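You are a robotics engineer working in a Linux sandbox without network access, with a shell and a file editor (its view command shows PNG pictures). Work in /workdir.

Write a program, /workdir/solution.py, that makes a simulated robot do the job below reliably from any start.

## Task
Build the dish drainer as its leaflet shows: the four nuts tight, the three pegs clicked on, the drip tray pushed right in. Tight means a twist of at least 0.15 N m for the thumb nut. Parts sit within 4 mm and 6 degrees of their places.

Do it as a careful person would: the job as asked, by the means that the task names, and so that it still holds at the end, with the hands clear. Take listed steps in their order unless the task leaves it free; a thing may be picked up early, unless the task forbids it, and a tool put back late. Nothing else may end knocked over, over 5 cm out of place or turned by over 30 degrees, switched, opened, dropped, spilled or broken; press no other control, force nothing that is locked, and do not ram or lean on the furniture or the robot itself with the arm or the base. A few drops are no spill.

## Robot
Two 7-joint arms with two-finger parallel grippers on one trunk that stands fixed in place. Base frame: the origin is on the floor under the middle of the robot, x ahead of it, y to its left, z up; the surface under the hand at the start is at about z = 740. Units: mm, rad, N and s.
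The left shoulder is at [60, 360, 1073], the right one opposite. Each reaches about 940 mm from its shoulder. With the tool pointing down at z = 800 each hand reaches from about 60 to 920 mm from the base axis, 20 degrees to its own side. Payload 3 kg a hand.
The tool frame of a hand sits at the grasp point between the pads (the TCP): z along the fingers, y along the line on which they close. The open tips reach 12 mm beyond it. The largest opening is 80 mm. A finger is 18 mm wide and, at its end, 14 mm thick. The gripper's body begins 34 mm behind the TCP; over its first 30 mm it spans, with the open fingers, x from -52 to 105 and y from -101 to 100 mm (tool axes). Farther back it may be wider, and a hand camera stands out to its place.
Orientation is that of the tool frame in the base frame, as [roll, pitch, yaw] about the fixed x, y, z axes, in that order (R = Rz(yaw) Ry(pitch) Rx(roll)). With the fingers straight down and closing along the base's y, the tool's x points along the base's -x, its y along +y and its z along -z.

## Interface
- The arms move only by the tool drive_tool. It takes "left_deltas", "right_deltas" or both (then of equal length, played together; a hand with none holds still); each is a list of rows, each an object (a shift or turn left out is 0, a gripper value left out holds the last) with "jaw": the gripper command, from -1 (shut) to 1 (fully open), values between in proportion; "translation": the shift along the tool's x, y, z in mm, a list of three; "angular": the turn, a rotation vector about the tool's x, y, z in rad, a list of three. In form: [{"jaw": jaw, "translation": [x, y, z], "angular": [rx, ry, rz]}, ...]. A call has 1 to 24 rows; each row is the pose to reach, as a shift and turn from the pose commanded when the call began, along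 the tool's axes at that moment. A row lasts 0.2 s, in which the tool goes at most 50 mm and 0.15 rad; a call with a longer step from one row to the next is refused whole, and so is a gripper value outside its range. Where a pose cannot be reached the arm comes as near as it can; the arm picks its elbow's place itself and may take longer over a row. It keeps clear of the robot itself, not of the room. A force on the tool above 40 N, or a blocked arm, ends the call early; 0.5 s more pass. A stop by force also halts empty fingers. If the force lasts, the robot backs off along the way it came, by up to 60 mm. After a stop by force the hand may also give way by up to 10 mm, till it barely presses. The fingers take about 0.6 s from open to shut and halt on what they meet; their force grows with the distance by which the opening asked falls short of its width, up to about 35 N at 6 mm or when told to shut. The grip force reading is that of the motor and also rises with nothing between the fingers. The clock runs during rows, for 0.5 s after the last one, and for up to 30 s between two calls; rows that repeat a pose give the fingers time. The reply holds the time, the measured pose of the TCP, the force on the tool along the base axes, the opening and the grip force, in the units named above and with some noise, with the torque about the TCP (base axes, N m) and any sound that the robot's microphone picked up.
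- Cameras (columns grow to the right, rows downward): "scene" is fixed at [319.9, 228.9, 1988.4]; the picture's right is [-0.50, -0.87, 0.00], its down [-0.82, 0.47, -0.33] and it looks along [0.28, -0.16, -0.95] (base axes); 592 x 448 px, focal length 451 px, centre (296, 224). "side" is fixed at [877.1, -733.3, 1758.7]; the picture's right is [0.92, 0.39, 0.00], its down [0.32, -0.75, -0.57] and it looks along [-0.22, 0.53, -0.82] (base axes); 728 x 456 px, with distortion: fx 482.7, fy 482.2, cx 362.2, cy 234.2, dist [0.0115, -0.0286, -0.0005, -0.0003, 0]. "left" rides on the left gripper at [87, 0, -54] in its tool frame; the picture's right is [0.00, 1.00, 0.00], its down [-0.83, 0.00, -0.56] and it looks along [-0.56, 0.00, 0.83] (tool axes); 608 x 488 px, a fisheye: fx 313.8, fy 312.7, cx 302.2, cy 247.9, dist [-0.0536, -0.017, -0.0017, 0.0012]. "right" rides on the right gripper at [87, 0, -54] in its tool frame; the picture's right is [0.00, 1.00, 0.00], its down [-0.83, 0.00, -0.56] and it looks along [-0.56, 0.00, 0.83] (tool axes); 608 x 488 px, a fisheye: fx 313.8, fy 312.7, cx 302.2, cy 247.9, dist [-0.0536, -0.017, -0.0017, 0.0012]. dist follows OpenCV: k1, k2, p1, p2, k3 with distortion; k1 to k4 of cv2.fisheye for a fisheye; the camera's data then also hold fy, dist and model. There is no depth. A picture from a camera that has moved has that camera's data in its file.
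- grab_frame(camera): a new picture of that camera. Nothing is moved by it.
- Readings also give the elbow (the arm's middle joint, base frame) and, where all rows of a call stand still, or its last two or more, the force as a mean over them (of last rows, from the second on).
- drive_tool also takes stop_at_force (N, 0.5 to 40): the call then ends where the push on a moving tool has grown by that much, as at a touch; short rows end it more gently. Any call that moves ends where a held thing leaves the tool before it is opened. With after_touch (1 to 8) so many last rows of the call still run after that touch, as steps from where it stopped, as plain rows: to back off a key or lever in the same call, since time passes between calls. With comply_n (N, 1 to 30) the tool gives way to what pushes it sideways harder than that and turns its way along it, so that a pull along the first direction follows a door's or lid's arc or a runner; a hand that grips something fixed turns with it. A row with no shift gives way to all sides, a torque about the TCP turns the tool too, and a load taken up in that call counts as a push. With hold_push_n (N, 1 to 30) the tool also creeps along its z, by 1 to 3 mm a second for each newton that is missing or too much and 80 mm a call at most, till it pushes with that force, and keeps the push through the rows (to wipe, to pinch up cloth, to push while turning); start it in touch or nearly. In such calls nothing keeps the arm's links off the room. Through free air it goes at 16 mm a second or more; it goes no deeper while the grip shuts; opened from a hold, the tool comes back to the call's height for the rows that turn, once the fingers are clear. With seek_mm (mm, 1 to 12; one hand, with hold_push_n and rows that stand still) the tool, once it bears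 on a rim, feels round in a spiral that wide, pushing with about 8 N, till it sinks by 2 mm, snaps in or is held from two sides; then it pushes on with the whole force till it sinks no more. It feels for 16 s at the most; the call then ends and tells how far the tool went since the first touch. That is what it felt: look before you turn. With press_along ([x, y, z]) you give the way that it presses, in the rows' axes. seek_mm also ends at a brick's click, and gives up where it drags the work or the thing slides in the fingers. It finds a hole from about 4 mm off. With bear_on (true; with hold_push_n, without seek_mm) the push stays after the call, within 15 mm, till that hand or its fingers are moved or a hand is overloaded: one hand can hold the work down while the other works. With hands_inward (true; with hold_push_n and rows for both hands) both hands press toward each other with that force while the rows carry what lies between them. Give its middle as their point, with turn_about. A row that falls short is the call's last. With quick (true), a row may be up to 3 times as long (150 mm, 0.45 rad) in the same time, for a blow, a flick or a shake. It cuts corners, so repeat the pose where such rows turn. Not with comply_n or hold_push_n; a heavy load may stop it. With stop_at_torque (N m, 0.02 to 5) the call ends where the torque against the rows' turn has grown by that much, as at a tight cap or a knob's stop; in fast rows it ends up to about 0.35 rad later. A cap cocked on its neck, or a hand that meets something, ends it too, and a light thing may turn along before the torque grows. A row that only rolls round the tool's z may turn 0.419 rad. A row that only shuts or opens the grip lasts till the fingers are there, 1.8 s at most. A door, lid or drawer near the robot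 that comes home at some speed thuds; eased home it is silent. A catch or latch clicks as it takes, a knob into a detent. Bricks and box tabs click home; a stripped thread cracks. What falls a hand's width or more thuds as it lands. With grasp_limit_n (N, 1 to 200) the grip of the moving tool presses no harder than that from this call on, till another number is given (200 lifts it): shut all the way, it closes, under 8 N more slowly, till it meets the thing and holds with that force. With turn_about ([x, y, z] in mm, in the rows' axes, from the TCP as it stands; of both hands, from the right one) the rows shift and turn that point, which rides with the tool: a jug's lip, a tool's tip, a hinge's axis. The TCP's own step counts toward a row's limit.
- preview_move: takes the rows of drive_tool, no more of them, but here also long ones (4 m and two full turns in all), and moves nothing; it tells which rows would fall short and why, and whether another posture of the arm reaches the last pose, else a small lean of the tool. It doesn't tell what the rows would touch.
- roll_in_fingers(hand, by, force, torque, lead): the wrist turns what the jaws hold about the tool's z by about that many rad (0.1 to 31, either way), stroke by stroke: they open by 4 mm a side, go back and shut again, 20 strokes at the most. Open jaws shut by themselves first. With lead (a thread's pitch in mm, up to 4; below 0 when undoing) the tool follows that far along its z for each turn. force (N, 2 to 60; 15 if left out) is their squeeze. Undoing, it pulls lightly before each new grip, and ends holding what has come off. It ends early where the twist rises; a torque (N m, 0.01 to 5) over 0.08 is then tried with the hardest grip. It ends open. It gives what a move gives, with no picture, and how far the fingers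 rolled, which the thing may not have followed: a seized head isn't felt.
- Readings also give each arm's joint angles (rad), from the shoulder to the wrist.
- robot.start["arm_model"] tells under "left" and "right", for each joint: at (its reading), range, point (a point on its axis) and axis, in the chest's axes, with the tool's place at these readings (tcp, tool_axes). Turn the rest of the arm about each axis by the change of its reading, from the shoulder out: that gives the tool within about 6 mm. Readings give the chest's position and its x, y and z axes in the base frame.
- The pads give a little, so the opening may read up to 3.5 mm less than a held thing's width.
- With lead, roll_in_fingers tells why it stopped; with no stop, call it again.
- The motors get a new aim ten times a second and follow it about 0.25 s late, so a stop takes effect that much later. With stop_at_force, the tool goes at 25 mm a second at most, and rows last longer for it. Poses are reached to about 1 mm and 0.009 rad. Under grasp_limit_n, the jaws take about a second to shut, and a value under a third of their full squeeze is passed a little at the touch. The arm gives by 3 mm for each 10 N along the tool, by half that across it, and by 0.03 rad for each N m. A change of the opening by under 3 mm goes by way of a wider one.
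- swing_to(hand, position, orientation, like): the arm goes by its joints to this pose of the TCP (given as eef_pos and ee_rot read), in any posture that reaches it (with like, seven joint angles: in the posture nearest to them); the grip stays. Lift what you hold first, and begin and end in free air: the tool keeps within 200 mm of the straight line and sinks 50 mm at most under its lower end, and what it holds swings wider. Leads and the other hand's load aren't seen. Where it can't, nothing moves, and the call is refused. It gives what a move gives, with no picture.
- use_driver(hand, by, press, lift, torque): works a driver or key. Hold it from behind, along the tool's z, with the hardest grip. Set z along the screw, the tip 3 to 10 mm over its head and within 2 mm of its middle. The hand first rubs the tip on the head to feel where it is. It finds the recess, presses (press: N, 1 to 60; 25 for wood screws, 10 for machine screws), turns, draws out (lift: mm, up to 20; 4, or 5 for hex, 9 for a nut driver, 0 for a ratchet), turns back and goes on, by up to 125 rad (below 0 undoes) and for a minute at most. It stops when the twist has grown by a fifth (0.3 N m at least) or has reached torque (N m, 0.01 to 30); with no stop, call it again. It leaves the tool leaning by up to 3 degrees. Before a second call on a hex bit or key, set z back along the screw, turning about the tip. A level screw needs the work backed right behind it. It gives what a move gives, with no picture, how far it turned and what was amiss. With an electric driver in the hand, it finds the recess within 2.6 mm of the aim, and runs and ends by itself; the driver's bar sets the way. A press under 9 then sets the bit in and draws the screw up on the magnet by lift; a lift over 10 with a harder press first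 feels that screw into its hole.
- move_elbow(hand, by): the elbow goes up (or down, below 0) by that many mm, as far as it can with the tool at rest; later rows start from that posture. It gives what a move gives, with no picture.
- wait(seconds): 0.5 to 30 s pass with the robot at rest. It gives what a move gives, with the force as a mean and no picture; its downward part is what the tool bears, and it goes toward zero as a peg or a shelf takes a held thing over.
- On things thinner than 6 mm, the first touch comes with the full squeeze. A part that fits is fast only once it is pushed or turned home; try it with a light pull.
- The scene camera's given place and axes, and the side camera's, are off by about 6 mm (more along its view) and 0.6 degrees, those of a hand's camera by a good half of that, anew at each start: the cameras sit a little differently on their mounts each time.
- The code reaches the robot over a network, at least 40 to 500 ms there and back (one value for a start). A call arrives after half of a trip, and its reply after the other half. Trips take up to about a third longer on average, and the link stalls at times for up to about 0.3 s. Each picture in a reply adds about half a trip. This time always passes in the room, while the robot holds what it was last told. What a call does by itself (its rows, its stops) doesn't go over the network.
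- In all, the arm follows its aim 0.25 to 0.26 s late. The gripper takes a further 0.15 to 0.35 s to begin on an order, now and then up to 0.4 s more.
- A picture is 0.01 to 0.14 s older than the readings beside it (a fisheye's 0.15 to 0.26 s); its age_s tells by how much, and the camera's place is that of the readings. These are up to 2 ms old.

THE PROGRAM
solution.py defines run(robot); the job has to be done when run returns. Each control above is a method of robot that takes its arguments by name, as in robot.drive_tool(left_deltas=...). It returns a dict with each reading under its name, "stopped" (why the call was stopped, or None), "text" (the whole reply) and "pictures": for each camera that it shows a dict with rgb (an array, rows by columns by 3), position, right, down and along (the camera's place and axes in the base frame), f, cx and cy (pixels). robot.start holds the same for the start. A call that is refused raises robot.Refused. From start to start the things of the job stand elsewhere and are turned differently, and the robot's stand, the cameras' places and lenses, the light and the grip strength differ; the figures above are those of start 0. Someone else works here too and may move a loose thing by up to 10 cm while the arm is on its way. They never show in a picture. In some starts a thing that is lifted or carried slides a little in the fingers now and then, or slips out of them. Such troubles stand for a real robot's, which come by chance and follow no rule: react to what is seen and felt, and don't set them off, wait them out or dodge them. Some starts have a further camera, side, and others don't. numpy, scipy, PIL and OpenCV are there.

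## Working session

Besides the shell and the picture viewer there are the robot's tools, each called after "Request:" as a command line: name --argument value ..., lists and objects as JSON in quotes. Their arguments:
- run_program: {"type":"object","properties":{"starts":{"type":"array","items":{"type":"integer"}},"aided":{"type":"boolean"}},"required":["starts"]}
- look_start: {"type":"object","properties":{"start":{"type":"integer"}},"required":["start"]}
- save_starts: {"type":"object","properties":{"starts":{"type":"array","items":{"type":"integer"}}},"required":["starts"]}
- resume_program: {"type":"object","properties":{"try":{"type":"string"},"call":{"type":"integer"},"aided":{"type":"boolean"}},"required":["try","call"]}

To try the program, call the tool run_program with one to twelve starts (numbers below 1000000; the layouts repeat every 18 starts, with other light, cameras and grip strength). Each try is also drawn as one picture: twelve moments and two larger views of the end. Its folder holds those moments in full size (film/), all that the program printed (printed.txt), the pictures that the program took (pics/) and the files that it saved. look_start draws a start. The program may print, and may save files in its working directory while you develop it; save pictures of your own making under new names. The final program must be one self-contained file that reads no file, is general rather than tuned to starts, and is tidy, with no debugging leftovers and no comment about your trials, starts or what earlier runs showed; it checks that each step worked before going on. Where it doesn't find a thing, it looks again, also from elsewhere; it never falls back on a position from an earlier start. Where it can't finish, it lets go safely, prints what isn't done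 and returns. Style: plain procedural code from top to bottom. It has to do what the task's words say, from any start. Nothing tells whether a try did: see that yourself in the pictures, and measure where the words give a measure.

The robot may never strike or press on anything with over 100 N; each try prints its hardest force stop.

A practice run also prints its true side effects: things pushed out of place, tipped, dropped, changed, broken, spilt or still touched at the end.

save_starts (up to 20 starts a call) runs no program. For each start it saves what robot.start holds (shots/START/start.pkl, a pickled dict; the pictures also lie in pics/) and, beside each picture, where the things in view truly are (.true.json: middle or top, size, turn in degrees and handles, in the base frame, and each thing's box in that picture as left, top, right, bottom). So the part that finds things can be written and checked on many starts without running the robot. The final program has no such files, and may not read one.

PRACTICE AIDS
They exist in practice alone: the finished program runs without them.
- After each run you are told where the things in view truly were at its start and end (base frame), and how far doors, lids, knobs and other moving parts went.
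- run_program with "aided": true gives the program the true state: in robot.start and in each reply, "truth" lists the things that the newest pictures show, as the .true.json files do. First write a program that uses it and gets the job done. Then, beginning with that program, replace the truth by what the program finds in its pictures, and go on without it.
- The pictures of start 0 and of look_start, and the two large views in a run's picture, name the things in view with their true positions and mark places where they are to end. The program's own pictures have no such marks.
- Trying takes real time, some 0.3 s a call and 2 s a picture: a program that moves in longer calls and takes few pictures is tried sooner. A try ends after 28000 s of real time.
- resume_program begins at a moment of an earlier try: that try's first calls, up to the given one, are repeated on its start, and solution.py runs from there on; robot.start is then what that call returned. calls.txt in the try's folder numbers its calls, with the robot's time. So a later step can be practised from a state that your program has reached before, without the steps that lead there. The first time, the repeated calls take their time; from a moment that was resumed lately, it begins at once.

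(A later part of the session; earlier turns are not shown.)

```bash
cd /workdir; cat src/a_head.py src/f_handle.py
```

```text
"""Builds the dish drainer in the order of its leaflet: frame, tray, cup, posts, basket, nuts, pegs.

Poses are 4 x 4 matrices in the base frame (mm).  Every part is found by fitting its outline to
the pictures of the hand cameras, and is looked at again before it is gripped, in the fingers, and
in its place.
"""
from itertools import combinations, islice, product

import cv2
import numpy as np
from scipy.spatial import ConvexHull
from scipy.spatial.distance import cdist
from scipy.spatial.transform import Rotation

SIDE = {'right': -1, 'left': 1}
STRETCHED_ELBOW = 0.7  # rad; with less bend the arm is at the end of its reach
ARM_FOOT = 110.0  # kept free round the axis of an arm's foot
OTHER_ARM = 250.0  # the wrist of a hand that crosses over keeps so far from the other arm's foot
BOARD = 8.0  # the thickness of the boards on which the parts are laid out
CEILING = 1075.0  # over the table the tool stays below this, clear of anything that hangs there
PARKED = np.array([430.0, 420.0, 1330.0])  # where the idle hand waits: on its own side, over the other one's way
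IDLE_ARM = np.array([(-110, 40, -102, 102, -12, 300), (-500, 0, -130, 50, 0, 300)], float)  # boxes about that place
CELL = 3.0  # the table's maps have cells of this size
GRID = np.stack(np.meshgrid(np.arange(180, 1080, CELL), np.arange(-750, 750, CELL), indexing='ij'), -1)
MAP = GRID.shape[:2]

S = {}  # what is known in this run: readings, camera corrections, the poses of the things


class Trouble(Exception):
    """A step that could not be done."""


# ---------------------------------------------------------------- geometry

def unit(v):
    return np.asarray(v, float) / np.linalg.norm(v, axis=-1, keepdims=True)


def shift(x=0.0, y=0.0, z=0.0):
    T = np.eye(4)
    T[:3, 3] = x, y, z
    return T


def turn(x=0.0, y=0.0, z=0.0):
    """The turn by this rotation vector, in degrees."""
    T = np.eye(4)
    T[:3, :3] = Rotation.from_rotvec([x, y, z], degrees=True).as_matrix()
    return T


def framed(origin, axes):
    """The pose with this origin and these axes (as rows)."""
    T = shift(*origin)
    T[:3, :3] = np.transpose(axes)
    return T


def inv(T):
    return np.linalg.inv(T)


def apply(T, points):
    return np.asarray(points, float) @ T[:3, :3].T + T[:3, 3]


def spot(T):
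    return T[:3, 3].copy()


def placed(T, point):
    """The orientation of T at another point."""
    T = T.copy()
    T[:3, 3] = point
    return T


def raised(T, height):
    return shift(z=height) @ T


def rotvec(T):
    return Rotation.from_matrix(T[:3, :3]).as_rotvec()


def heading(T):
    """How far a pose is turned about the vertical, in degrees."""
    return np.degrees(np.arctan2(T[1, 0] - T[0, 1], T[0, 0] + T[1, 1]))


def lean(T):
    """How far a pose's z is from the vertical, in degrees."""
    return np.degrees(np.arccos(np.clip(T[2, 2], -1, 1)))


def wrap(angle, period):
    return (angle + period / 2) % period - period / 2


def apart(A, B):
    """How far two poses are from each other, in mm and degrees."""
    return np.linalg.norm(spot(A) - spot(B)), np.degrees(np.linalg.norm(rotvec(inv(A) @ B)))


def coincide(A, B, far, angle):
    return (np.array(apart(A, B)) < (far, angle)).all()


def between(A, B, share):
    """The pose that lies this share of the way from A to B."""
    return placed(A @ turn(*np.degrees(rotvec(inv(A) @ B)) * share), spot(A) + (spot(B) - spot(A)) * share)


def pointing(yaw, pitch=0.0):
    """A tool orientation: down, its camera behind it as seen along yaw, its tip pitched forward."""
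    return turn(z=yaw) @ turn(y=-pitch) @ np.diag([-1.0, 1.0, -1.0, 1.0])



# ---------------------------------------------------------------- taking parts and setting them down

# How firmly a part is taken to keep its place in the fingers, along and about the tool's axes; and, if it
# slides down or swings under its weight, along and about those of the base.
HELD_FAST, HELD_LOOSELY = np.array([40, 10, 40, 10, 40, 10]), np.array([15, 15, 0.3, 2, 2, 10])
# A part that takes more force than this (N) to lift is caught on something.
LIFTING_FORCE = {'frame': 20, 'basket': 12, 'tray': 8, 'cup': 6, 'post': 5, 'nut': 5, 'peg': 5}
SPARE_GROUND = np.array([540.0, -300.0])  # parts are set aside as near to this spot as there is room
STANDOFF = 50.0  # a hand comes to a part, and leaves it, along this much of its own axis
FRAME_TIP = 35.0  # degrees; held out level, the frame's weight would lever the fingers open


def tipping(hold, angle, height):
    """The turn that raises the held side of the frame by this angle, about its far side at this height."""
    side = np.sign(hold[1, 3])
    hinge = shift(0, -97 * side, height)
    return hinge @ turn(x=side * angle) @ inv(hinge)


def style(hold, wide, narrow, cost=0.0, skew=0, tip=0):
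    """A way to hold a part: the tool's pose in its axes, the opening before and after, and how much it
    is disliked.  With a skew the hand comes rolled by that, and the part swings into line as the fingers shut.
    With a tip the part is tipped by that as it is lifted."""
    return {'grip': hold, 'reach': hold @ turn(x=skew), 'carry': tipping(hold, tip, FRAME_RIM) @ hold,
            'wide': wide, 'narrow': narrow, 'cost': cost + abs(skew) / 12}


def grips_at(point, back, pitches, wide, narrow, cost=0.0, yaws=(0,), skews=(0,)):
    """Grips at a point of an upright part, pitched either way, with the tool so far back from there."""
    return [style(shift(*point) @ pointing(yaw, pitch) @ shift(z=-back), wide, narrow, cost + abs(pitch) / 40, skew)
            for pitch in np.union1d(pitches, np.negative(pitches)) for yaw in yaws for skew in skews]


STYLES = {
    'frame': [style(shift(8.4, 85 * s, FRAME_RIM) @ turn(x=-12 * s) @ shift(z=-14) @ pointing(yaw), 28, 3.5,
                    tip=FRAME_TIP) for s in (-1, 1) for yaw in (0, 180)],
    'basket': [style(shift(x, 85 * s, BASKET_RIM) @ turn(x=-7.7 * s) @ shift(z=-10) @ pointing(yaw), 24, 3, cost)
               for x, s, cost in ((25.3, -1, 0), (8.4, 1, 2)) for yaw in (0, 180)],
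    'tray': [style(shift(119.5 * s, y, 17.5 + abs(pitch) / 8) @ pointing(90, pitch), 20, 3,
                   abs(y + 30) / 100 + abs(pitch) / 30)
             for s in (-1, 1) for y in (-50, -30, -10) for pitch in (-18, 0, 18)]
            + [style(shift(x, -83.5, 17.5) @ pointing(yaw), 18, 3, 0.4 + abs(x) / 100)
               for x in (-55, 0, 55) for yaw in (0, 180)],
    'cup': [way for y, z in ((0, 88), (-20, 88), (20, 88), (-28, 92), (28, 92))
            for way in grips_at((0, y, z), 0, (0, 12, 19, 26, 38), 76, 56, abs(y) / 50 + (z - 88) / 8, (90,))]
           + [way for x in (0, -11, 11) for way in grips_at((x, 41, 93), 0, (0, 25), 22, 2, 2, (0, 180), (0, -14, 14))]
           + grips_at((0, 41, 93), 0, (45,), 22, 2, 3, (0, 180)),
    'post': grips_at((0, 0, 140), 0, (0, 15, 28, 40), 36, 12)
            + [way for z, back, pitch in ((130, 12, 55), (130, 10.5, 70), (130, 8, 90), (95, 10.5, 70), (95, 8, 90),
                                          (60, 8, 90), (30, 8, 90), (12, 8, 90), (15, 10.5, 110), (15, 12, 125),
                                          (143, 8, 90))
               for way in grips_at((0, 0, z), back, (pitch,), 26, 12, 1 + abs(130 - z) / 50)],
    'peg': grips_at((0, 0, 44), 0, (0, 15, 30), 34, 12) + grips_at((0, 0, 14), 6, (65, 75, 90), 38, 21, 1),
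    'nut': grips_at((0, 0, 8.5), 6, (0,), 42, 25) + grips_at((0, 0, 11), 8, (0, 12, 22, 32, 42, 52, 65), 40, 25, 1.5)
           + grips_at((0, 0, 8.5), 6, (75, 90), 40, 25, 1.5),
}
# The tray is pushed by its handle with the leading edges of both fingertips.
TRAY_PUSH = [style(shift(*TRAY_HANDLE) @ pointing(yaw, pitch) @ shift(9 * np.sign(pitch), 0, -12), 16, 16)
             for yaw, pitch in ((90, 17), (90, 24), (90, 32), (270, -9), (270, -18), (270, -28))]
# The poses of the fingertips that push a fallen post, over the ground beside it.
FINGERTIPS = np.array([shift(z=15 + abs(pitch) / 7.5) @ pointing(yaw, pitch)
                       for yaw in range(0, 360, 30) for pitch in (0, -15, 15, -30)])


def spins(kind):
    """The turns about its own axis that leave a part looking the same."""
    return np.array([turn(z=360 * k / SYMMETRY[kind]) for k in range(SYMMETRY[kind])])


def reaching(hand, poses, width, things, rise):
    """How awkward it is to bring the hand to each of these poses, and to raise it from there."""
    costs = effort(hand, poses, width, things)
    for stage in (poses @ shift(z=-STANDOFF), raised(poses, rise)):
        usable = np.isfinite(costs)
        if usable.any():
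            costs[usable] = np.maximum(costs[usable], effort(hand, stage[usable], width, things))
    return costs


def plan(thing, paths, styles=None, lifted=True, things=None):
    """The easiest way to grip a part and lead it along one of these paths of poses, or None."""
    kind, things, best = thing['kind'], things or others(thing), {'cost': np.inf}
    routes = np.array([np.array(path) @ spin for path in paths for spin in spins(kind)])
    for way in sorted(styles or STYLES[kind], key=lambda way: way['cost']):
        for hand in SIDE:
            cost = way['cost'] + 0.2 * (hand != S['hand']) + 2 * max(S['tried'].count((hand, id(way))) - 1, 0)
            if cost >= best['cost']:
                continue
            poses = thing['pose'] @ spins(kind) @ way['reach']
            taking = reaching(hand, poses, way['wide'], things, lifted * lift(kind))
            if cost + taking.min() >= best['cost']:
                continue
            poses = routes @ way['grip']
            poses[:, -1] = routes[:, -1] @ way['carry']
            leading = effort(hand, poses.reshape(-1, 4, 4), way['wide'], things).reshape(len(routes), -1).max(1)
            inward = spot(S['frame']['pose']) - poses[:, 0, :3, 3]
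            leading += 0.25 * (1 + np.sum(poses[:, 0, :3, 0] * inward, 1) / np.linalg.norm(inward, axis=1))
            cost += taking.min() + leading.min()
            if cost < best['cost']:
                path, spin = divmod(leading.argmin(), SYMMETRY[kind])
                best = {'cost': cost, 'hand': hand, 'style': way, 'from': thing['pose'] @ spins(kind)[taking.argmin()],
                        'path': path, 'spin': spins(kind)[spin]}
    return best if 'hand' in best else None


def lift(kind):
    """How far a part is raised before it is carried anywhere."""
    return max(45, ENTRY[kind] + 25)


def close_on(thing, way):
    """Brings the hand round a part, if that is still where it was seen, and shuts it."""
    hand, kind, wide = way['hand'], thing['kind'], way['style']['wide']
    target = way['from'] @ way['style']['reach']
    S['tried'].append((hand, id(way['style'])))
    travel(hand, target @ shift(z=-STANDOFF), wide)
    pics = unhidden([picture(hand)], thing)
    T = fit(pics, kind, thing['pose'], (0, 1), (9, 5, 3, 2), stiffness=2)
    if 'seat' not in thing and (agreement(pics, kind, T, 3.5) < 0.45 or apart(T, thing['pose'])[0] > 5):
        raise Trouble('the %s is no longer where it was seen' % kind)
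    if move(hand, target, stride=12, rest=1, stop_at_force=8) and apart(tool(hand), target)[0] > 6:
        raise Trouble('the fingers met something on their way to the %s' % kind)
    if not S['reading']['stopped']:
        settle(hand, target, within=0.5)
    if force(hand)[2] > 2.5:
        move(hand, raised(aim(hand), force(hand)[2] / 3), rest=2)
    narrow, spare = way['style']['narrow'], 1.5 if 'seat' in thing else 4
    if grip(hand, 0, grasp_limit_n=200) or not max(narrow / 3, narrow - 3) < opening(hand) < narrow + spare:
        grip(hand, wide)
        thing.pop('seat', None)
        raise Trouble('the fingers did not get the %s' % kind)
    miss = inv(target) @ tool(hand)
    thing.update(pose=way['from'], home=way['from'], style=way['style'],
                 grip=way['style']['grip'] @ shift(*spot(miss) * [1, 0, 1]) @ turn(y=np.degrees(rotvec(miss)[1])))


def take(thing, paths):
    """Picks a part up in such a way that it can go along one of the paths.  Gives that way, or None."""
    locate(thing)
    way = plan(thing, paths)
    if way:
        close_on(thing, way)
        S['load'], kind, hand, start = thing, thing['kind'], way['hand'], aim(way['hand'])
        aloft = raised(start @ inv(way['style']['grip']) @ way['style']['carry'], lift(kind))
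        if move(hand, aloft, stride=12, rest=1, stop_at_force=LIFTING_FORCE[kind]):
            move(hand, start, stride=5, rest=1, stop_at_force=15)
            release()
            raise Trouble('the %s is caught on something' % kind)
        regard()
    return way


def regard(margin=0.15):
    """Notes how the load really sits in the fingers.  That it has slid or swung is believed if this
    fits the picture better by the margin.  Gives the picture."""
    hand, load = S['hand'], S['load']
    kind, pics = load['kind'], [picture(hand)]
    at = pics[0]['tool']
    expected = at @ inv(load['grip'])
    T = fit(pics, kind, expected, ANY_WAY, (3, 2, 2), stiffness=HELD_FAST, about=at)
    share = agreement(pics, kind, T) + margin * (0.3 if kind == 'post' else 1)
    slides = [raised(T, -drop) for drop in (0, 4, 9, -5)]
    swings = [at @ turn(size * x, size * y) @ inv(load['grip'])
              for size in range(5, 35, 5) for x, y in ((1, 0), (0, 1), (-1, 0), (0, -1))]
    for k, guess in enumerate(slides + swings):
        if k >= len(slides) and (share > VERY_SURE or kind in ('nut', 'peg')):
            break
        guess = fit(pics, kind, guess, ANY_WAY, (10, 6, 4, 3, 2, 2), stiffness=HELD_LOOSELY, about=shift(*spot(at)))
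        doubt = (kind == 'post') * max(apart(guess, expected)[1] - 5, 0) / 120  # a post is seen along its length
        if agreement(pics, kind, guess) > max(share + doubt, SURE):
            T, share = guess, agreement(pics, kind, guess) - doubt
    load.update(pose=T, grip=inv(T) @ at)
    return pics


def height_over(goal):
    return S['load']['pose'][2, 3] - goal[2, 3]


def lower(goal, entry):
    """Lets the load down toward its goal, well aimed from this height on.  Tells whether it has come to bear."""
    hand, G = S['hand'], S['load']['grip']
    above = raised(goal, entry + 4) @ G
    if move(hand, above, stride=8, rest=1, stop_at_force=5):
        return True
    settle(hand, above, within=0.35, point=spot(inv(G)))
    return bool(move(hand, raised(aim(hand), -entry - 8), stride=3, rest=2, stop_at_force=4))


def sink(goal):
    """Lowers the load into what guides it, feeling round for the opening if need be.  Tells whether it is in."""
    hand, kind = S['hand'], S['load']['kind']
    if not lower(goal, ENTRY[kind]) and not move(hand, raised(aim(hand), -6), stride=2, rest=2, stop_at_force=4):
        return False
    if ON_RIM[kind] < height_over(goal) < ENTRY[kind] + 8:
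        drive(hand, [aim(hand)] * 2, hold_push_n=5, seek_mm=4, press_along=(-tool(hand)[2, :3]).tolist())
    if height_over(goal) > GUIDED[kind] or kind == 'basket':
        regard(margin=0)
    return height_over(goal) < GUIDED[kind] and (kind != 'basket' or lean(S['load']['pose']) < 1.5)


def release():
    """Opens the hand and draws it back."""
    hand, load = S['hand'], S['load']
    S['load'] = None
    grip(hand, load['style']['wide'])
    move(hand, aim(hand) @ shift(z=-STANDOFF), stride=15)


def stand_frame(goal):
    """Lowers the frame onto its far feet, and then about these till it stands."""
    hand, frame, hold = S['hand'], S['load'], S['load']['style']['grip']
    regard()
    poses = [raised(goal, 3 * share - 3) @ tipping(hold, share * lean(frame['pose']), 15)
             @ between(hold, frame['grip'], share) for share in np.linspace(1, 0, 21)]
    if not move(hand, poses[0], stride=8, stop_at_force=15):
        drive(hand, poses + [poses[-1]] * 2, stop_at_force=15)
    if apart(tool(hand), poses[-1])[0] > 20:
        raise Trouble('the frame has come down on something')


def put_down(goal):
    """Sets the load down where nothing has to fit, or a post into a holder."""
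    load = S['load']
    G = load['style']['carry'] if load['kind'] == 'frame' else load['grip']
    travel(S['hand'], raised(goal, lift(load['kind'])) @ G)
    if load['kind'] == 'frame':
        stand_frame(goal)
    elif load['kind'] == 'post' and lean(goal) < TOPPLED:
        regard()
        sink(goal)
    else:
        lower(goal, 3)
    release()
    load['pose'] = goal


def least_under(values, points):
    """For each cell of a map, its least value under these points when they are shifted there."""
    kernel = np.zeros((71, 71), np.uint8)
    kernel[tuple(np.round(points[:, :2] / CELL).astype(int).T + 35)] = 1
    return cv2.erode(np.float32(values), kernel)


def free_places(thing):
    """Poses on bare, flat ground in which a small part is out of the way and easy to reach."""
    kind, places = thing['kind'], []
    site = area(*[apply(S['site'], block(*box)) for box in SITE if loose('tray')])
    fallen = footprints([post for post in fallen_posts() if post is not thing])
    room = np.min([distance_from(footprints(others(thing))), distance_from(site) - 40, distance_from(fallen) - 90], 0)
    levels = S['off_boards'] < -5, (S['off_boards'] > 15) & (S['off_table'] < 15)
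    rest = placed(thing['pose'] if lean(thing['pose']) > 60 else turn(z=heading(thing['pose'])), [0, 0, 0])
    if kind == 'post' or lean(rest) > 135:
        rest = turn(y=90)
    rest = shift(*-apply(rest, MIDDLE[kind])[:2], -apply(rest, cloud(kind))[:, 2].min()) @ rest
    for yaw in range(0, 360, 45 if lean(rest) > 60 or kind == 'cup' else 360):
        points = apply(turn(z=yaw) @ rest, cloud(kind))
        flat, gap = np.any([least_under(level, points) for level in levels], 0), least_under(room, points)
        score = np.minimum(gap, 60) - np.linalg.norm(GRID - SPARE_GROUND, axis=2) / 10
        score[~flat | (gap <= 25)] = -np.inf
        for _ in range(5):
            if score.max() > -np.inf:
                xy = GRID[np.unravel_index(score.argmax(), MAP)]
                places.append(shift(*xy, ground(xy)) @ turn(z=yaw) @ rest)
                score[np.linalg.norm(GRID - xy, axis=2) < np.abs(points[:, :2]).max() + 40] = -np.inf
    return places


def empty_holders():
    return [holder['pose'] for holder in loose('holder')
            if all(apart(holder['pose'], post['pose'])[0] > 20 for post in loose('post'))]


def set_aside(thing):
    """Moves a small part to a free place, a fallen post best into a holder.  Tells whether there was a way to."""
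    for places in (empty_holders() * (thing['kind'] == 'post'), free_places(thing)):
        way = places and take(thing, [[place, raised(place, lift(thing['kind']))] for place in places])
        if way:
            put_down(places[way['path']] @ way['spin'])
            return True
    return False


def pushes(post):
    """The ways to push a fallen post, on its side or an end, as far as it meets no thing, step or edge.
    Each is the place of touch, facing along the push, and the post's poses at every 15 mm."""
    flat = min(post['pose'] @ spins('post') @ turn(y=-90) @ shift(SHOULDER / 2, 0, -6), key=lean)
    flat, points, obstacles = placed(turn(z=heading(flat)), spot(flat)), points_of([post]), points_of(others(post))
    levers = [(0, 1e6)] + [(s * y, -s * pivot) for s in (-1, 1) for y, pivot in ((40, 100), (65, 105), (65, 150))]
    touches = [(flat @ turn(z=yaw) @ shift(-6, y), pivot) for yaw in (90, -90) for y, pivot in levers]
    touches += [(flat @ shift(-SHOULDER / 2), 1e6), (flat @ shift(STUD_TOP - SHOULDER / 2) @ turn(z=180), 1e6)]
    gap, floor = min(cdist(points, obstacles).min() - 1, 4), ground(points).max()
    for touch, pivot in touches:
        poses, axis = [], touch @ shift(y=pivot)
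        for far in np.arange(15, min(abs(pivot), 160), 15):
            T = axis @ turn(z=np.degrees(np.arctan(far / pivot))) @ inv(axis) @ post['pose']
            points = apply(T, cloud('post'))
            blocked = cdist(points, obstacles).min() < gap or ground(points).max() > floor
            if blocked or on_map('off_table', points).max() > 40:
                break
            poses.append(T)
        yield touch, poses


def straddling(pose, things):
    """How awkward it is to pick up a post that lies in this pose."""
    poses = np.array([pose @ spin @ way['grip'] for way in STYLES['post'] for spin in spins('post')])
    poses = poses[poses[:, 2, 2] < -0.7]
    return min(reaching(hand, poses, 34, things, lift('post')).min() for hand in SIDE)


def plan_push(post):
    """The easiest push that brings a fallen post to where a hand can straddle it better, or None."""
    things, best = others(post), {'cost': np.inf}
    fixed = others(post, *loose('nut', 'peg'))
    wanted = straddling(post['pose'], fixed) - 0.8
    for touch, poses in pushes(post):
        for hand in SIDE:
            costs = reaching(hand, touch @ shift(-21) @ FINGERTIPS, 0, things, 0)
            for k, pose in enumerate(poses):
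                usable, ends = costs < best['cost'], touch @ shift(15 * k + 6) @ FINGERTIPS
                if not usable.any():
                    break
                costs[usable] = np.maximum(costs[usable], effort(hand, ends[usable], 0, things))
                ease = straddling(pose, fixed)
                cost = costs.min() + k / 10 + 3 * ease
                if ease < wanted and cost < best['cost']:
                    best = {'cost': cost, 'hand': hand, 'pose': pose,
                            'from': touch @ shift(-21) @ FINGERTIPS[costs.argmin()], 'to': ends[costs.argmin()]}
    return best if 'hand' in best else None


def rake(post):
    """Pushes a post that lies flat clear with the shut fingertips.  Tells whether there was a way to."""
    way = abs(lean(post['pose']) - 90) < 10 and plan_push(post)
    if way:
        hand = way['hand']
        travel(hand, way['from'] @ shift(z=-STANDOFF), 0)
        if not move(hand, way['from'], stride=8, rest=1, stop_at_force=4):
            move(hand, way['to'], stride=5, rest=1, stop_at_force=4)
            post['pose'] = way['pose']
        move(hand, aim(hand) @ shift(z=-STANDOFF), stride=15)
    return bool(way)


def make_room(thing):
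    """Sets a part aside, or pushes it clear if it is a post, or else sets aside the nearest of those that crowd it."""
    crowd = [other for other in nearest_to(thing, 'nut', 'peg', 'cup')
             if 0 < np.linalg.norm(middle(other) - middle(thing)) < 170]
    return set_aside(thing) or thing['kind'] == 'post' and rake(thing) or any(set_aside(other) for other in crowd[:3])


def hover(base, seat, height):
    """Holds the load this high over its seat on the base, with a fresh look at both.  Gives the seat's pose."""
    hand, load, kind, checked = S['hand'], S['load'], S['load']['kind'], False
    for _ in range(5):
        target = raised(base['pose'] @ seat, height) @ load['grip']
        if apart(tool(hand), target)[0] > 20:
            travel(hand, target)
        else:
            move(hand, target, stride=8, swing=3, rest=2)
        pics = regard()
        if kind != 'nut' and agreement(pics, kind, load['pose'], 2.5) < (SURE if kind == 'post' else 0.35):
            raise Trouble('the %s is not seen well enough in the fingers' % kind)
        if not follow_drainer(pics) and not checked:
            checked = locate_drainer()
        if coincide(raised(base['pose'] @ seat, height), load['pose'], 3, 1.5):
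            return base['pose'] @ seat
    raise Trouble('the %s cannot be lined up with its place' % kind)
```

```bash
cd /workdir; cat src/g_steps.py; cat /tmp/det4.py; cat tools/hook_slip.py
```

```text
# ---------------------------------------------------------------- the steps of the leaflet

# The room that the drainer, its cup holder and the tray's way into it take up, in the frame's axes.
SITE = np.array([(-152, 152, -113, 97, 0, 1), (140, 209, -49, 49, 0, 1), (-121, 121, -317, -85, 0, 1)], float)
ELBOW_ROOM = {'nut': 62, 'peg': 62, 'cup': 40, 'post': 40, 'holder': 25, 'tray': 20, 'basket': 20}
TRAY_PATH = np.array([shift(0, -200, 45), shift(0, -200), shift(0, -155)])
TRAY_SLIDE = np.array([shift(y=y) for y in (-160, -100, -70, -40, 0)])
TIGHT = 0.23  # N m
TIGHT_ENOUGH = 0.18  # N m, reached twice in a row, where the fingers slip before that
THREAD = 1.0  # mm for each turn
NUT_ON_STUD = 5.7  # how high over its seat a nut stands before it is turned


def site_costs(sites, things, slack=0):
    """How badly each of these poses suits the frame, and for each the small parts that would have to make room."""
    feet = np.array([[x, y, 0, 1] for x in (-140, 0, 140) for y in (-85, 0, 85)])
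    lane = np.array([[x, y, 0, 1] for x in (-121, 0, 121) for y in (-160, -220, -280, -317)])
    feet, lane = (sites @ feet.T).transpose(0, 2, 1), (sites @ lane.T).transpose(0, 2, 1)
    clear = np.minimum(on_map('off_boards', feet).min(1) - 12, on_map('off_boards', lane).min(1))
    firm = np.maximum(on_map('off_table', feet).max(1) + 10, on_map('off_table', lane[:, ::4]).max(1) - 25)
    costs = np.maximum(30 - clear, 0) / 15 + np.maximum(firm + 25, 0) / 25
    costs[(clear <= 14 - slack) | (firm >= slack)] = np.inf
    blockers = [[] for _ in sites]
    for thing in things:
        points = points_of([thing]) * [1, 1, 0]
        points = points[np.unique(np.round(points / 15), axis=0, return_index=True)[1]]
        for k in np.flatnonzero(np.isfinite(costs)):
            gap = gap_to_boxes((points - spot(sites[k]) * [1, 1, 0]) @ sites[k, :3, :3], SITE)
            if gap < ELBOW_ROOM[thing['kind']] - slack:
                costs[k] += 1.5 if thing['kind'] in ('nut', 'peg', 'cup') else np.inf
                blockers[k].append(thing)
    return costs, blockers


def least_effort(hand, kind, path, styles, things):
    """How awkward it is, with the best of these grips, to lead a part along a path of poses."""
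    turns = spins(kind)[::1 + SYMMETRY[kind] // 8]
    poses = np.array([T @ spin @ way['grip'] for way in styles for spin in turns for T in path])
    costs = effort(hand, poses, styles[0]['wide'], [thing for thing in things if thing['kind'] != kind])
    return costs.reshape(-1, len(path)).max(1).min()


def nearer_hand(kind):
    return 'left' if points_of(loose(kind))[:, 1].mean() > 0 else 'right'


def choose_site():
    """The pose for the frame, its front toward the robot, in which the rest of the work is easiest."""
    sites = np.array([shift(x, y, S['table']) @ turn(z=yaw)
                      for x in range(520, 760, 25) for y in range(-140, 150, 14) for yaw in range(-108, -71, 9)])
    costs, blockers = site_costs(sites, others(S['frame']))
    costs += np.abs(sites[:, 0, 3] - 570) / 100 + np.abs(sites[:, 0, 0]) * 1.5
    best = (np.inf, None)
    for k in np.argsort(costs)[:40]:
        if costs[k] >= best[0]:
            break
        site, things = sites[k], others(S['frame'], *blockers[k]) + [{'kind': 'frame', 'pose': sites[k]}]
        cost = costs[k] + least_effort(nearer_hand('tray'), 'tray', site @ TRAY_PATH, STYLES['tray'][4::9], things)
        cost += min(least_effort(hand, 'tray', site @ TRAY_SLIDE, TRAY_PUSH, things) for hand in SIDE)
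        for kind in ('cup', 'post'):
            paths = [[seat, raised(seat, lift(kind))] for seat in site @ SEATS[kind]]
            cost += max(least_effort(nearer_hand(kind), kind, path, STYLES[kind][:7], things) for path in paths)
        for seat in site @ SEATS['basket'][0] @ SEATS['nut']:
            cost += min(least_effort(hand, 'nut', [seat], STYLES['nut'][:1], things) + (hand != nearer_hand('nut'))
                        for hand in SIDE)
        best = min(best, (cost, k), key=lambda item: item[0])
    if best[1] is None:
        raise Trouble('there is no room to build in')
    return sites[best[1]], blockers[best[1]]


def frame_has_room():
    """Whether the frame stands flat on the table, with a free way for the tray."""
    costs, blockers = site_costs(S['frame']['pose'][None], others(S['frame'], *loose('tray')), 10)
    return lean(S['frame']['pose']) < 1 and costs[0] < np.inf and not blockers[0]


def place_frame():
    """Stands the frame where there is room to slide the tray in from its front."""
    frame = S['frame']
    S['site'], blockers = choose_site()
    for _ in range(3 * len(blockers)):
        if blockers and make_room(blockers[0]):
            blockers = site_costs(S['site'][None], loose('nut', 'peg', 'cup'))[1][0]
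    if blockers:
        raise Trouble('the place for the frame is not free')
    if not take(frame, [[S['site'], raised(S['site'], lift('frame'))]]):
        raise Trouble('the frame is out of reach')
    put_down(S['site'])
    locate(frame)
    if not frame_has_room():
        raise Trouble('the frame does not stand where it should')
    S['site'] = frame['pose'] = on_table(frame['pose'])


def start_tray():
    """Lays the tray before the frame, and leads it by its wall between the runners as far as the hand has room."""
    frame, tray = S['frame'], loose('tray')[0]
    if not frame_has_room():
        place_frame()
    if not coincide(tray['pose'], frame['pose'] @ TRAY_PATH[1], 15, 4):
        if not take(tray, [frame['pose'] @ TRAY_PATH]):
            raise Trouble('the tray cannot be brought to the frame')
        put_down(frame['pose'] @ TRAY_PATH[1])
    if not follow_drainer(locate(tray)):
        locate_drainer()
    if not coincide(tray['pose'], frame['pose'] @ TRAY_PATH[1], 15, 4):
        raise Trouble('the tray does not lie before the frame')
    tray['pose'] = on_table(tray['pose'])
    way = plan(tray, [frame['pose'] @ TRAY_PATH[1:]], lifted=False)
    if not way:
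        raise Trouble('the tray is out of reach')
    close_on(tray, way)
    hand, G = way['hand'], tray['grip']
    stages = np.array([frame['pose'] @ shift(0, y, 1) @ G for y in range(-150, -99, 5)])
    room = np.isfinite(effort(hand, stages, 20, others(tray))) & (trial(hand, stages, 20, [frame])[1] > 10)
    farthest = -155 + 5 * np.cumprod(room).sum()
    S['load'] = tray
    move(hand, frame['pose'] @ shift(0, -200, 1) @ G, stride=3, swing=1, rest=1, stop_at_force=4)
    for aside in (0, 1.5, -1.5, 3, -3):
        start = frame['pose'] @ shift(aside, -172, 1) @ G
        move(hand, start, stride=5, rest=1, stop_at_force=4)
        settle(hand, start, within=0.4, point=apply(inv(G), [0, 85, 0]))
        if feed_tray(min(farthest, -148)):
            feed_tray(farthest)
            tray['seat'] = 0
            break
    else:
        move(hand, frame['pose'] @ shift(0, -200, 1) @ G, stride=8)
    release()
    tray['pose'] = on_table(tray['pose'])
    if loose('tray'):
        raise Trouble('the tray does not go in between the runners')


def feed_tray(depth):
    """Leads the tray in the hand straight on to this y of the frame.  Tells whether no corner has caught."""
    hand, frame = S['hand'], S['frame']['pose']
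    ahead = frame[:3, 1] * (depth - (inv(frame) @ S['load']['pose'])[1, 3])
    stopped = move(hand, shift(*ahead) @ aim(hand), stride=3.5, rest=2, stop_at_force=4)
    return not stopped and abs(twist(hand)) < 0.2


def seen_on_seat(thing):
    """Looks at a mounted part.  Gives its pose in its seat's axes, or None if it isn't seen there."""
    kind = thing['kind']
    point = TRAY_HANDLE if kind == 'tray' else MIDDLE[kind]
    pics = views(apply(thing['pose'], point), 200, thing)
    if not follow_drainer(pics):
        locate_drainer()
        pics = views(apply(thing['pose'], point), 200, thing)
    pics = unhidden(pics, thing)
    T = fit(pics, kind, thing['pose'], ON_TABLE if kind == 'tray' else LEVEL, (10, 6, 4, 2, 2))
    if agreement(pics, kind, T) < 0.45:
        return None
    thing['pose'] = T
    return inv(base_of(kind)['pose'] @ SEATS[kind][thing['seat']]) @ T


def push_tray():
    """Pushes the tray by its handle up to the stop at the back.  Tells whether it was felt to stop there."""
    frame, tray = S['frame'], mounted('tray')[0]
    out = (inv(frame['pose']) @ tray['pose'])[1, 3] - 8
    path = np.array([frame['pose'] @ shift(y=y) for y in np.linspace(out, 0, 7)])
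    way = plan(dict(tray, pose=path[0]), [path], TRAY_PUSH, lifted=False, things=others(tray))
    if not way:
        raise Trouble('the handle of the tray is out of reach')
    hand, G = way['hand'], way['style']['grip']
    travel(hand, path[0] @ G @ shift(z=-STANDOFF), way['style']['wide'])
    move(hand, path[0] @ G, stride=12, rest=1, stop_at_force=4)
    reached, before, stopped = out, -np.inf, None
    while before + 2 < reached < -1.5 and apart(tool(hand), frame['pose'] @ shift(y=reached) @ G)[0] < 5:
        stopped = (reached < -8 and move(hand, frame['pose'] @ shift(y=-6) @ G, stride=5, stop_at_force=4)
                   or move(hand, frame['pose'] @ shift(y=5) @ G, stride=1.2, rest=2, stop_at_force=3))
        before, reached = reached, (inv(frame['pose']) @ tool(hand) @ inv(G))[1, 3]
    tray['pose'] = frame['pose'] @ shift(y=np.clip(reached, out + 8, 1))
    move(hand, frame['pose'] @ shift(y=reached - 5) @ G @ shift(z=-STANDOFF), stride=15)
    return stopped and reached > -1.5


def fit_tray():
    """Brings the tray in if it is still loose, and sees to it that it is right in."""
    if loose('tray'):
        start_tray()
        push_tray()
    tray = mounted('tray')[0]
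    for _ in range(3):
        offset = seen_on_seat(tray)
        tray['done'] = offset is not None and offset[1, 3] > -1.5 or push_tray()
        if tray['done']:
            return
        if offset is None:
            del tray['seat']
            tray['lost'] = True
            break
    raise Trouble('the tray is not right in')


def base_of(kind):
    return mounted('basket')[0] if kind in ('nut', 'peg') else S['frame']


def urgency(thing):
    """Sorts first the parts that have been lost once, then those that lie on their side, then the nearest."""
    return 'lost' not in thing, lean(thing['pose']) < TOPPLED, thing['pose'][0, 3]


def fetch(kind, seats):
    """Picks up a part of this kind for one of these seats, making room first if need be.  Gives the way."""
    paths = [[raised(base_of(kind)['pose'] @ seat, z) for z in (4 * (kind == 'nut'), lift(kind))] for seat in seats]
    for _ in range(5):
        first = min(loose(kind), key=urgency)
        for thing in nearest_to(first, kind):
            way = take(thing, paths)
            if way:
                return way
            if is_fallen_post(thing) and make_room(thing):
                break
        else:
            if kind in ('post', 'basket') or not make_room(first):
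                break
    raise Trouble('the %s is out of reach' % kind)


def free_seats(kind):
    """The numbers of the seats that may be filled next.  A post in the one beside a fallen post would be in the way."""
    free = [k for k in range(NUMBER[kind]) if k not in [thing['seat'] for thing in mounted(kind)]]
    if kind == 'post' and fallen_posts() and len(free) > 1:
        seats = S['frame']['pose'] @ SEATS[kind]
        free.remove(min(free, key=lambda k: np.linalg.norm(spot(seats[k]) - middle(fallen_posts()[0]))))
    return free


def mount(kind):
    """Brings one more part of this kind onto a free seat.  A nut is kept in the fingers if they can turn it so."""
    free = free_seats(kind)
    way = fetch(kind, [SEATS[kind][k] for k in free])
    hand, thing, seat = S['hand'], S['load'], SEATS[kind][free[way['path']]] @ way['spin']
    for _ in range(3):
        goal = hover(base_of(kind), seat, ENTRY[kind] + (8 if kind == 'basket' else 20))
        if sink(goal) and (kind != 'peg' or click_on(goal)):
            break
        move(hand, raised(aim(hand), ENTRY[kind] + 8 - height_over(goal)), stride=8)
    else:
        raise Trouble('the %s does not go into its place' % kind)
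    thing['seat'] = free[way['path']]
    if kind == 'nut' and way['style'] is STYLES['nut'][0]:
        return
    release()
    thing['pose'] = raised(goal, NUT_ON_STUD * (kind == 'nut'))


def next_mounted(kind):
    """The part of this kind that is on its seat but not done with; if there is none, one more is mounted."""
    if all(thing.get('done') for thing in mounted(kind)):
        mount(kind)
    return next(thing for thing in mounted(kind) if not thing.get('done'))


def fit_part(kind):
    """Puts the cup, a post or the basket into its place and looks whether it sits there."""
    thing = next_mounted(kind)
    offset = seen_on_seat(thing)
    if offset is None or np.linalg.norm(spot(offset)) > 3.3:
        del thing['seat']
        raise Trouble('the %s does not sit in its place' % kind)
    thing['done'] = True


def fit_peg():
    """Clicks one more peg on."""
    next_mounted('peg')['done'] = True


def click_on(goal):
    """Presses the peg down its pin.  Tells whether it has clicked home."""
    hand = S['hand']
    for limit in (13, 20):
        move(hand, raised(aim(hand), -height_over(goal) - limit / 3), stride=1.5, rest=2, stop_at_force=limit)
        if 'heard' in S['reading']['text'] and height_over(goal) < 6:
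            return True
    regard()
    return height_over(goal) < 2


def twist(hand):
    """The torque with which the work resists a turn of the tool about its axis."""
    return -np.dot(S['reading'][hand + '_moment'], tool(hand)[:3, 2])


def roll(hand, angle, down=0.0, regrip=False, **options):
    """Rolls the hand about its axis, with a nut or (to grip it anew) round it.  Tells why it stopped, or None."""
    count = int(abs(angle) / 0.41) + 1
    rows = [{'translation': [0, 0, down * k / count], 'angular': [0, 0, angle * k / count]}
            for k in range(1, count + 1)]
    if regrip:
        rows = [{'jaw': 35 / 40 - 1}] + rows + [rows[-1], dict(rows[-1], jaw=-1)]
    stopped = call('drive_tool', **{hand + '_deltas': rows}, **options)
    S['aim'][hand] = tool(hand)
    return stopped


def fit_nut():
    """Puts one more nut on its stud, runs it down stroke by stroke, and makes it tight."""
    nut = next_mounted('nut')
    if not S['load']:
        seen_on_seat(nut)
        nut['pose'] = shift(*spot(nut['pose']))
        way = plan(nut, [[nut['pose']]], STYLES['nut'][:1], lifted=False)
        if not way:
            raise Trouble('the nut is out of reach on its stud')
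        close_on(nut, way)
        S['load'] = nut
    hand, seat = S['hand'], base_of('nut')['pose'] @ SEATS['nut'][nut['seat']]
    arm = S['robot'].start['arm_model'][hand]
    sense = np.sign(np.dot(arm['axis'][6], arm['tool_axes'][2]))
    first, last = np.sort(sense * np.array(arm['range'][6])) + [0.3, -0.3]
    centre, preload, reached = spot(tool(hand)), 0.8, [0]
    for _ in range(16):
        room = last - sense * S['reading'][hand + '_joint angles'][6]
        down = min(room / (2 * np.pi) * THREAD + preload, tool(hand)[2, 3] - seat[2, 3] - 13.5)
        stopped = room > 0.3 and roll(hand, room, down, stop_at_torque=0.1)
        preload *= room <= 0.3
        room = last - sense * S['reading'][hand + '_joint angles'][6]
        if not stopped or room < 1.4:
            roll(hand, -2 if stopped else room - (last - first), regrip=True, grasp_limit_n=12)
            plumb = pointing(heading(tool(hand) @ inv(pointing(0))))
            settle(hand, placed(plumb, [*centre[:2], tool(hand)[2, 3]]), within=1.0, tries=1)
        if stopped:
            reached.append(make_tight(hand))
            if reached[-1] > TIGHT or min(reached[-2:]) > TIGHT_ENOUGH:
                break
    else:
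        raise Trouble('the nut does not get tight')
    release()
    nut.update(done=True, pose=seat)
    print('A nut is tight at %.2f N m.' % max(reached))


def make_tight(hand):
    """Turns a seated nut on in small steps with the hardest grip.  Gives the greatest twist that this reaches."""
    grip(hand, 0, grasp_limit_n=200)
    twists = [0, 0]
    for _ in range(20):
        roll(hand, 0.06)
        twists.append(twist(hand))
        if np.mean(twists[-2:]) > TIGHT:
            return np.mean(twists[-2:])
    return np.convolve(twists, np.ones(3) / 3).max()


def inspect():
    """Looks whether the cup and the pegs are in their places at the end."""
    for thing in mounted('cup', 'peg'):
        offset = seen_on_seat(thing)
        thing['done'] = offset is not None and np.linalg.norm(spot(offset)) < 4


def recover():
    """Gets the hand clear after a mishap, and puts back what it holds."""
    hand, load = S['hand'], S['load']
    if load and 'seat' in load:
        release()
    elif load:
        put_down(load['home'])
    else:
        if 5 < opening(hand) < 30:
            grip(hand, opening(hand) + 15)
        if tool(hand)[2, 3] < CEILING - STANDOFF:
            move(hand, aim(hand) @ shift(z=-STANDOFF / 2), stride=10, stop_at_force=10)


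def find_lost():
    """Looks for all that has been dropped or moved, so that no hand runs into it."""
    if S['frame'].get('lost'):
        locate_drainer()
    for thing in loose(*SEATS):
        if thing.get('lost'):
            find_again(thing)


def persist(step, *arguments):
    """Does a step, and begins it anew, in the end with other grips, if something goes wrong."""
    S['tried'] = []
    for attempt in range(6):
        try:
            if attempt:
                recover()
            if step is not survey:
                find_lost()
            return step(*arguments)
        except Trouble as trouble:
            print('Setback: %s.' % trouble)
    raise Trouble('the same step has gone wrong again and again')


def give_up():
    """Lets go of whatever the hand holds, where it came from or else right below, and takes the hand away."""
    for step in (recover, let_down, park):
        try:
            step()
        except Trouble as trouble:
            print('Setback: %s.' % trouble)


def let_down():
    """Lowers the load onto what is below it, and lets go."""
    if S['load']:
        hand = S['hand']
        move(hand, raised(aim(hand), S['table'] - 3 - points_of([S['load']])[:, 2].min()), stride=5, stop_at_force=5)
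        release()


def build():
    persist(survey)
    persist(place_frame)
    persist(fit_tray)
    for kind in ('cup', 'post', 'basket'):
        for _ in range(NUMBER[kind]):
            persist(fit_part, kind)
    for _ in range(NUMBER['nut']):
        persist(fit_nut)
    for _ in range(NUMBER['peg']):
        persist(fit_peg)
    persist(fit_tray)
    persist(inspect)
    persist(park)


def report():
    missing = {kind: NUMBER[kind] - sum(bool(thing.get('done')) for thing in mounted(kind)) for kind in SEATS}
    if any(missing.values()):
        print('Not done: %s.' % ', '.join('%d x %s' % (count, kind) for kind, count in missing.items() if count))
    else:
        print('The dish drainer is built.')


def run(robot):
    S.update(robot=robot, reading=robot.start, table=740.0, clouds={}, things=[], load=None, hand='left')
    S['aim'] = {hand: tool(hand) for hand in SIDE}
    try:
        build()
    except Exception as trouble:  # whatever has gone wrong, the hand has to let go
        print('Giving up: %s.' % trouble)
        give_up()
    report()
import sys; sys.path.insert(0,'/workdir/tools')
from cases import *
def err(T,t):
    d=apply(inv(T),t['centre'])-[0,0,83.5]; roll=np.degrees(np.arcsin(min(abs(T[2,0]),abs(T[2,1]))/max(np.hypot(*T[2,:2]),1e-6)))
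    return '(%4.1f %5.1f L%4.0f r%2.0f)'%(np.hypot(*d[:2]),d[2],lean(T)-t['tilt'],roll)
class Stop(Exception): pass
solution.log=lambda *a:None
def one(c):
    pics=enter(*c,3); t=unknown_truth(pics)
    if not t or t['centre'][2]<700 or c[0]<'029': return
    rest=shots(*c)[3:9]; looks=[]; t0=time.time()
    def v(target,*a,**k):
        looks.append(int(np.linalg.norm(target-t['centre'])))
        if not rest: raise Stop
        return [shot(c[0],rest.pop(0),False) for _ in rest[:2]]
    solution.views=v
    last=middle([x for x in S['things'] if x.get('lost')][0])
    try: th=search('post',1,pics,np.linalg.norm(GRID-last[:2],axis=2)<220)[0]
    except (Stop,Trouble): return print(c[0][-4:],c[1],t['tilt'],'NOT FOUND',looks,'%.0f from last'%np.linalg.norm((last-t['centre'])[:2]))
    txt=''; dt=time.time()-t0
    L=[l for l in open(f'/workdir/runs/{c[0]}/dev.log') if re.match(r' *[\d.]+ #\d+',l) and int(re.search(r'#(\d+)',l).group(1))>=c[2]]
    S['things']=[x for x in S['things'] if not x.get('lost')]
    if L and 'found' in L[0]:
        P=unhidden([shot(c[0],n,False) for n in shots(c[0],c[2]+1)[:2]],th)
        T2,s2=pose_near(P,'post',th['pose']); txt='| close %.2f%s'%(s2,err(T2,t))
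    if 20<t['tilt']<80:
        S['tried']=[]; S['hand']='right'
        paths=[[raised(S['frame']['pose']@SEATS['post'][k],z) for z in (0,lift('post'))] for k in free_seats('post')]
        for name,P in (('seat',paths),('holder',[[p,raised(p,67)] for p in empty_holders()]),('aside',[[p,raised(p,67)] for p in free_places(th)])):
            w=P and plan(th,P); txt+=' %s %s'%(name,w and '%.1f'%w['cost'])
    print(c[0][-4:],c[1],t['tilt'],'%.0fs'%dt,looks,err(th['pose'],t),txt,flush=True)
if __name__=='__main__':
    import multiprocessing as mp
    mp.Pool(2).map(one,cases(),1)


_drive = drive
def drive(hand, poses, width=None, **options):
    load = S['load']
    if 'rng' not in S:
        S['rng'] = np.random.default_rng(int(1000 * abs(S['robot'].start['left_eef_pos'][0] + S['robot'].start['right_eef_pos'][1])))
        k = S['rng'].permutation(4)[:2]
        S['drops'] = DROPS(k)
    key = load and (load['kind'], len(mounted(load['kind'])))
    if key in S['drops'] and 'travel' in [f.name for f in traceback.extract_stack()[-3:]] and 'hover' in [f.name for f in traceback.extract_stack()]:
        S['drops'].remove(key)
        far = np.array([np.linalg.norm((spot(T) - spot(poses[0]))[:2]) for T in poses])
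        n = int(np.searchsorted(np.maximum.accumulate(far), S['rng'].uniform(0, 0.7) ** 1.3 * far.max()))
        n = min(n, len(poses) - 3)
        start = aim(hand)
        rows = [{'translation': spot(inv(start) @ T).tolist(), 'angular': rotvec(inv(start) @ T).tolist()} for T in poses[:n + 3]]
        for row in rows[n:]: row['jaw'] = min(1.0, (opening(hand) + 30) / 40 - 1)
        call('drive_tool', **{hand + '_deltas': rows}); S['aim'][hand] = tool(hand)
        log('TEST DROP', key, pp(load['pose']))
        grip(hand, 0)
        log('TEST: still something in the fingers')
        raise Trouble('TEST')
    return _drive(hand, poses, width, **options)
def DROPS(k):
    return [('post', k[0]), ('post', k[1]), ('nut', 0), ('peg', 0)] + [('basket', 0)] * int(k[0] % 2)
wrapped('rake', lambda t: log('rake?'), lambda r, t: log('raked', r, pp(t['pose'])), nest=True)
def _found(r, t):
    log('again', t['kind'], pp(t['pose']), true_near(t))
wrapped('find_again', None, _found)
def build():
    try:
        persist(survey); persist(place_frame); persist(fit_tray)
        for kind in ('cup', 'post', 'basket'):
            for _ in range(NUMBER[kind]):
                persist(fit_part, kind)
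        persist(fit_nut); persist(fit_peg); persist(park)
    except Exception:
        log(traceback.format_exc()); raise
```

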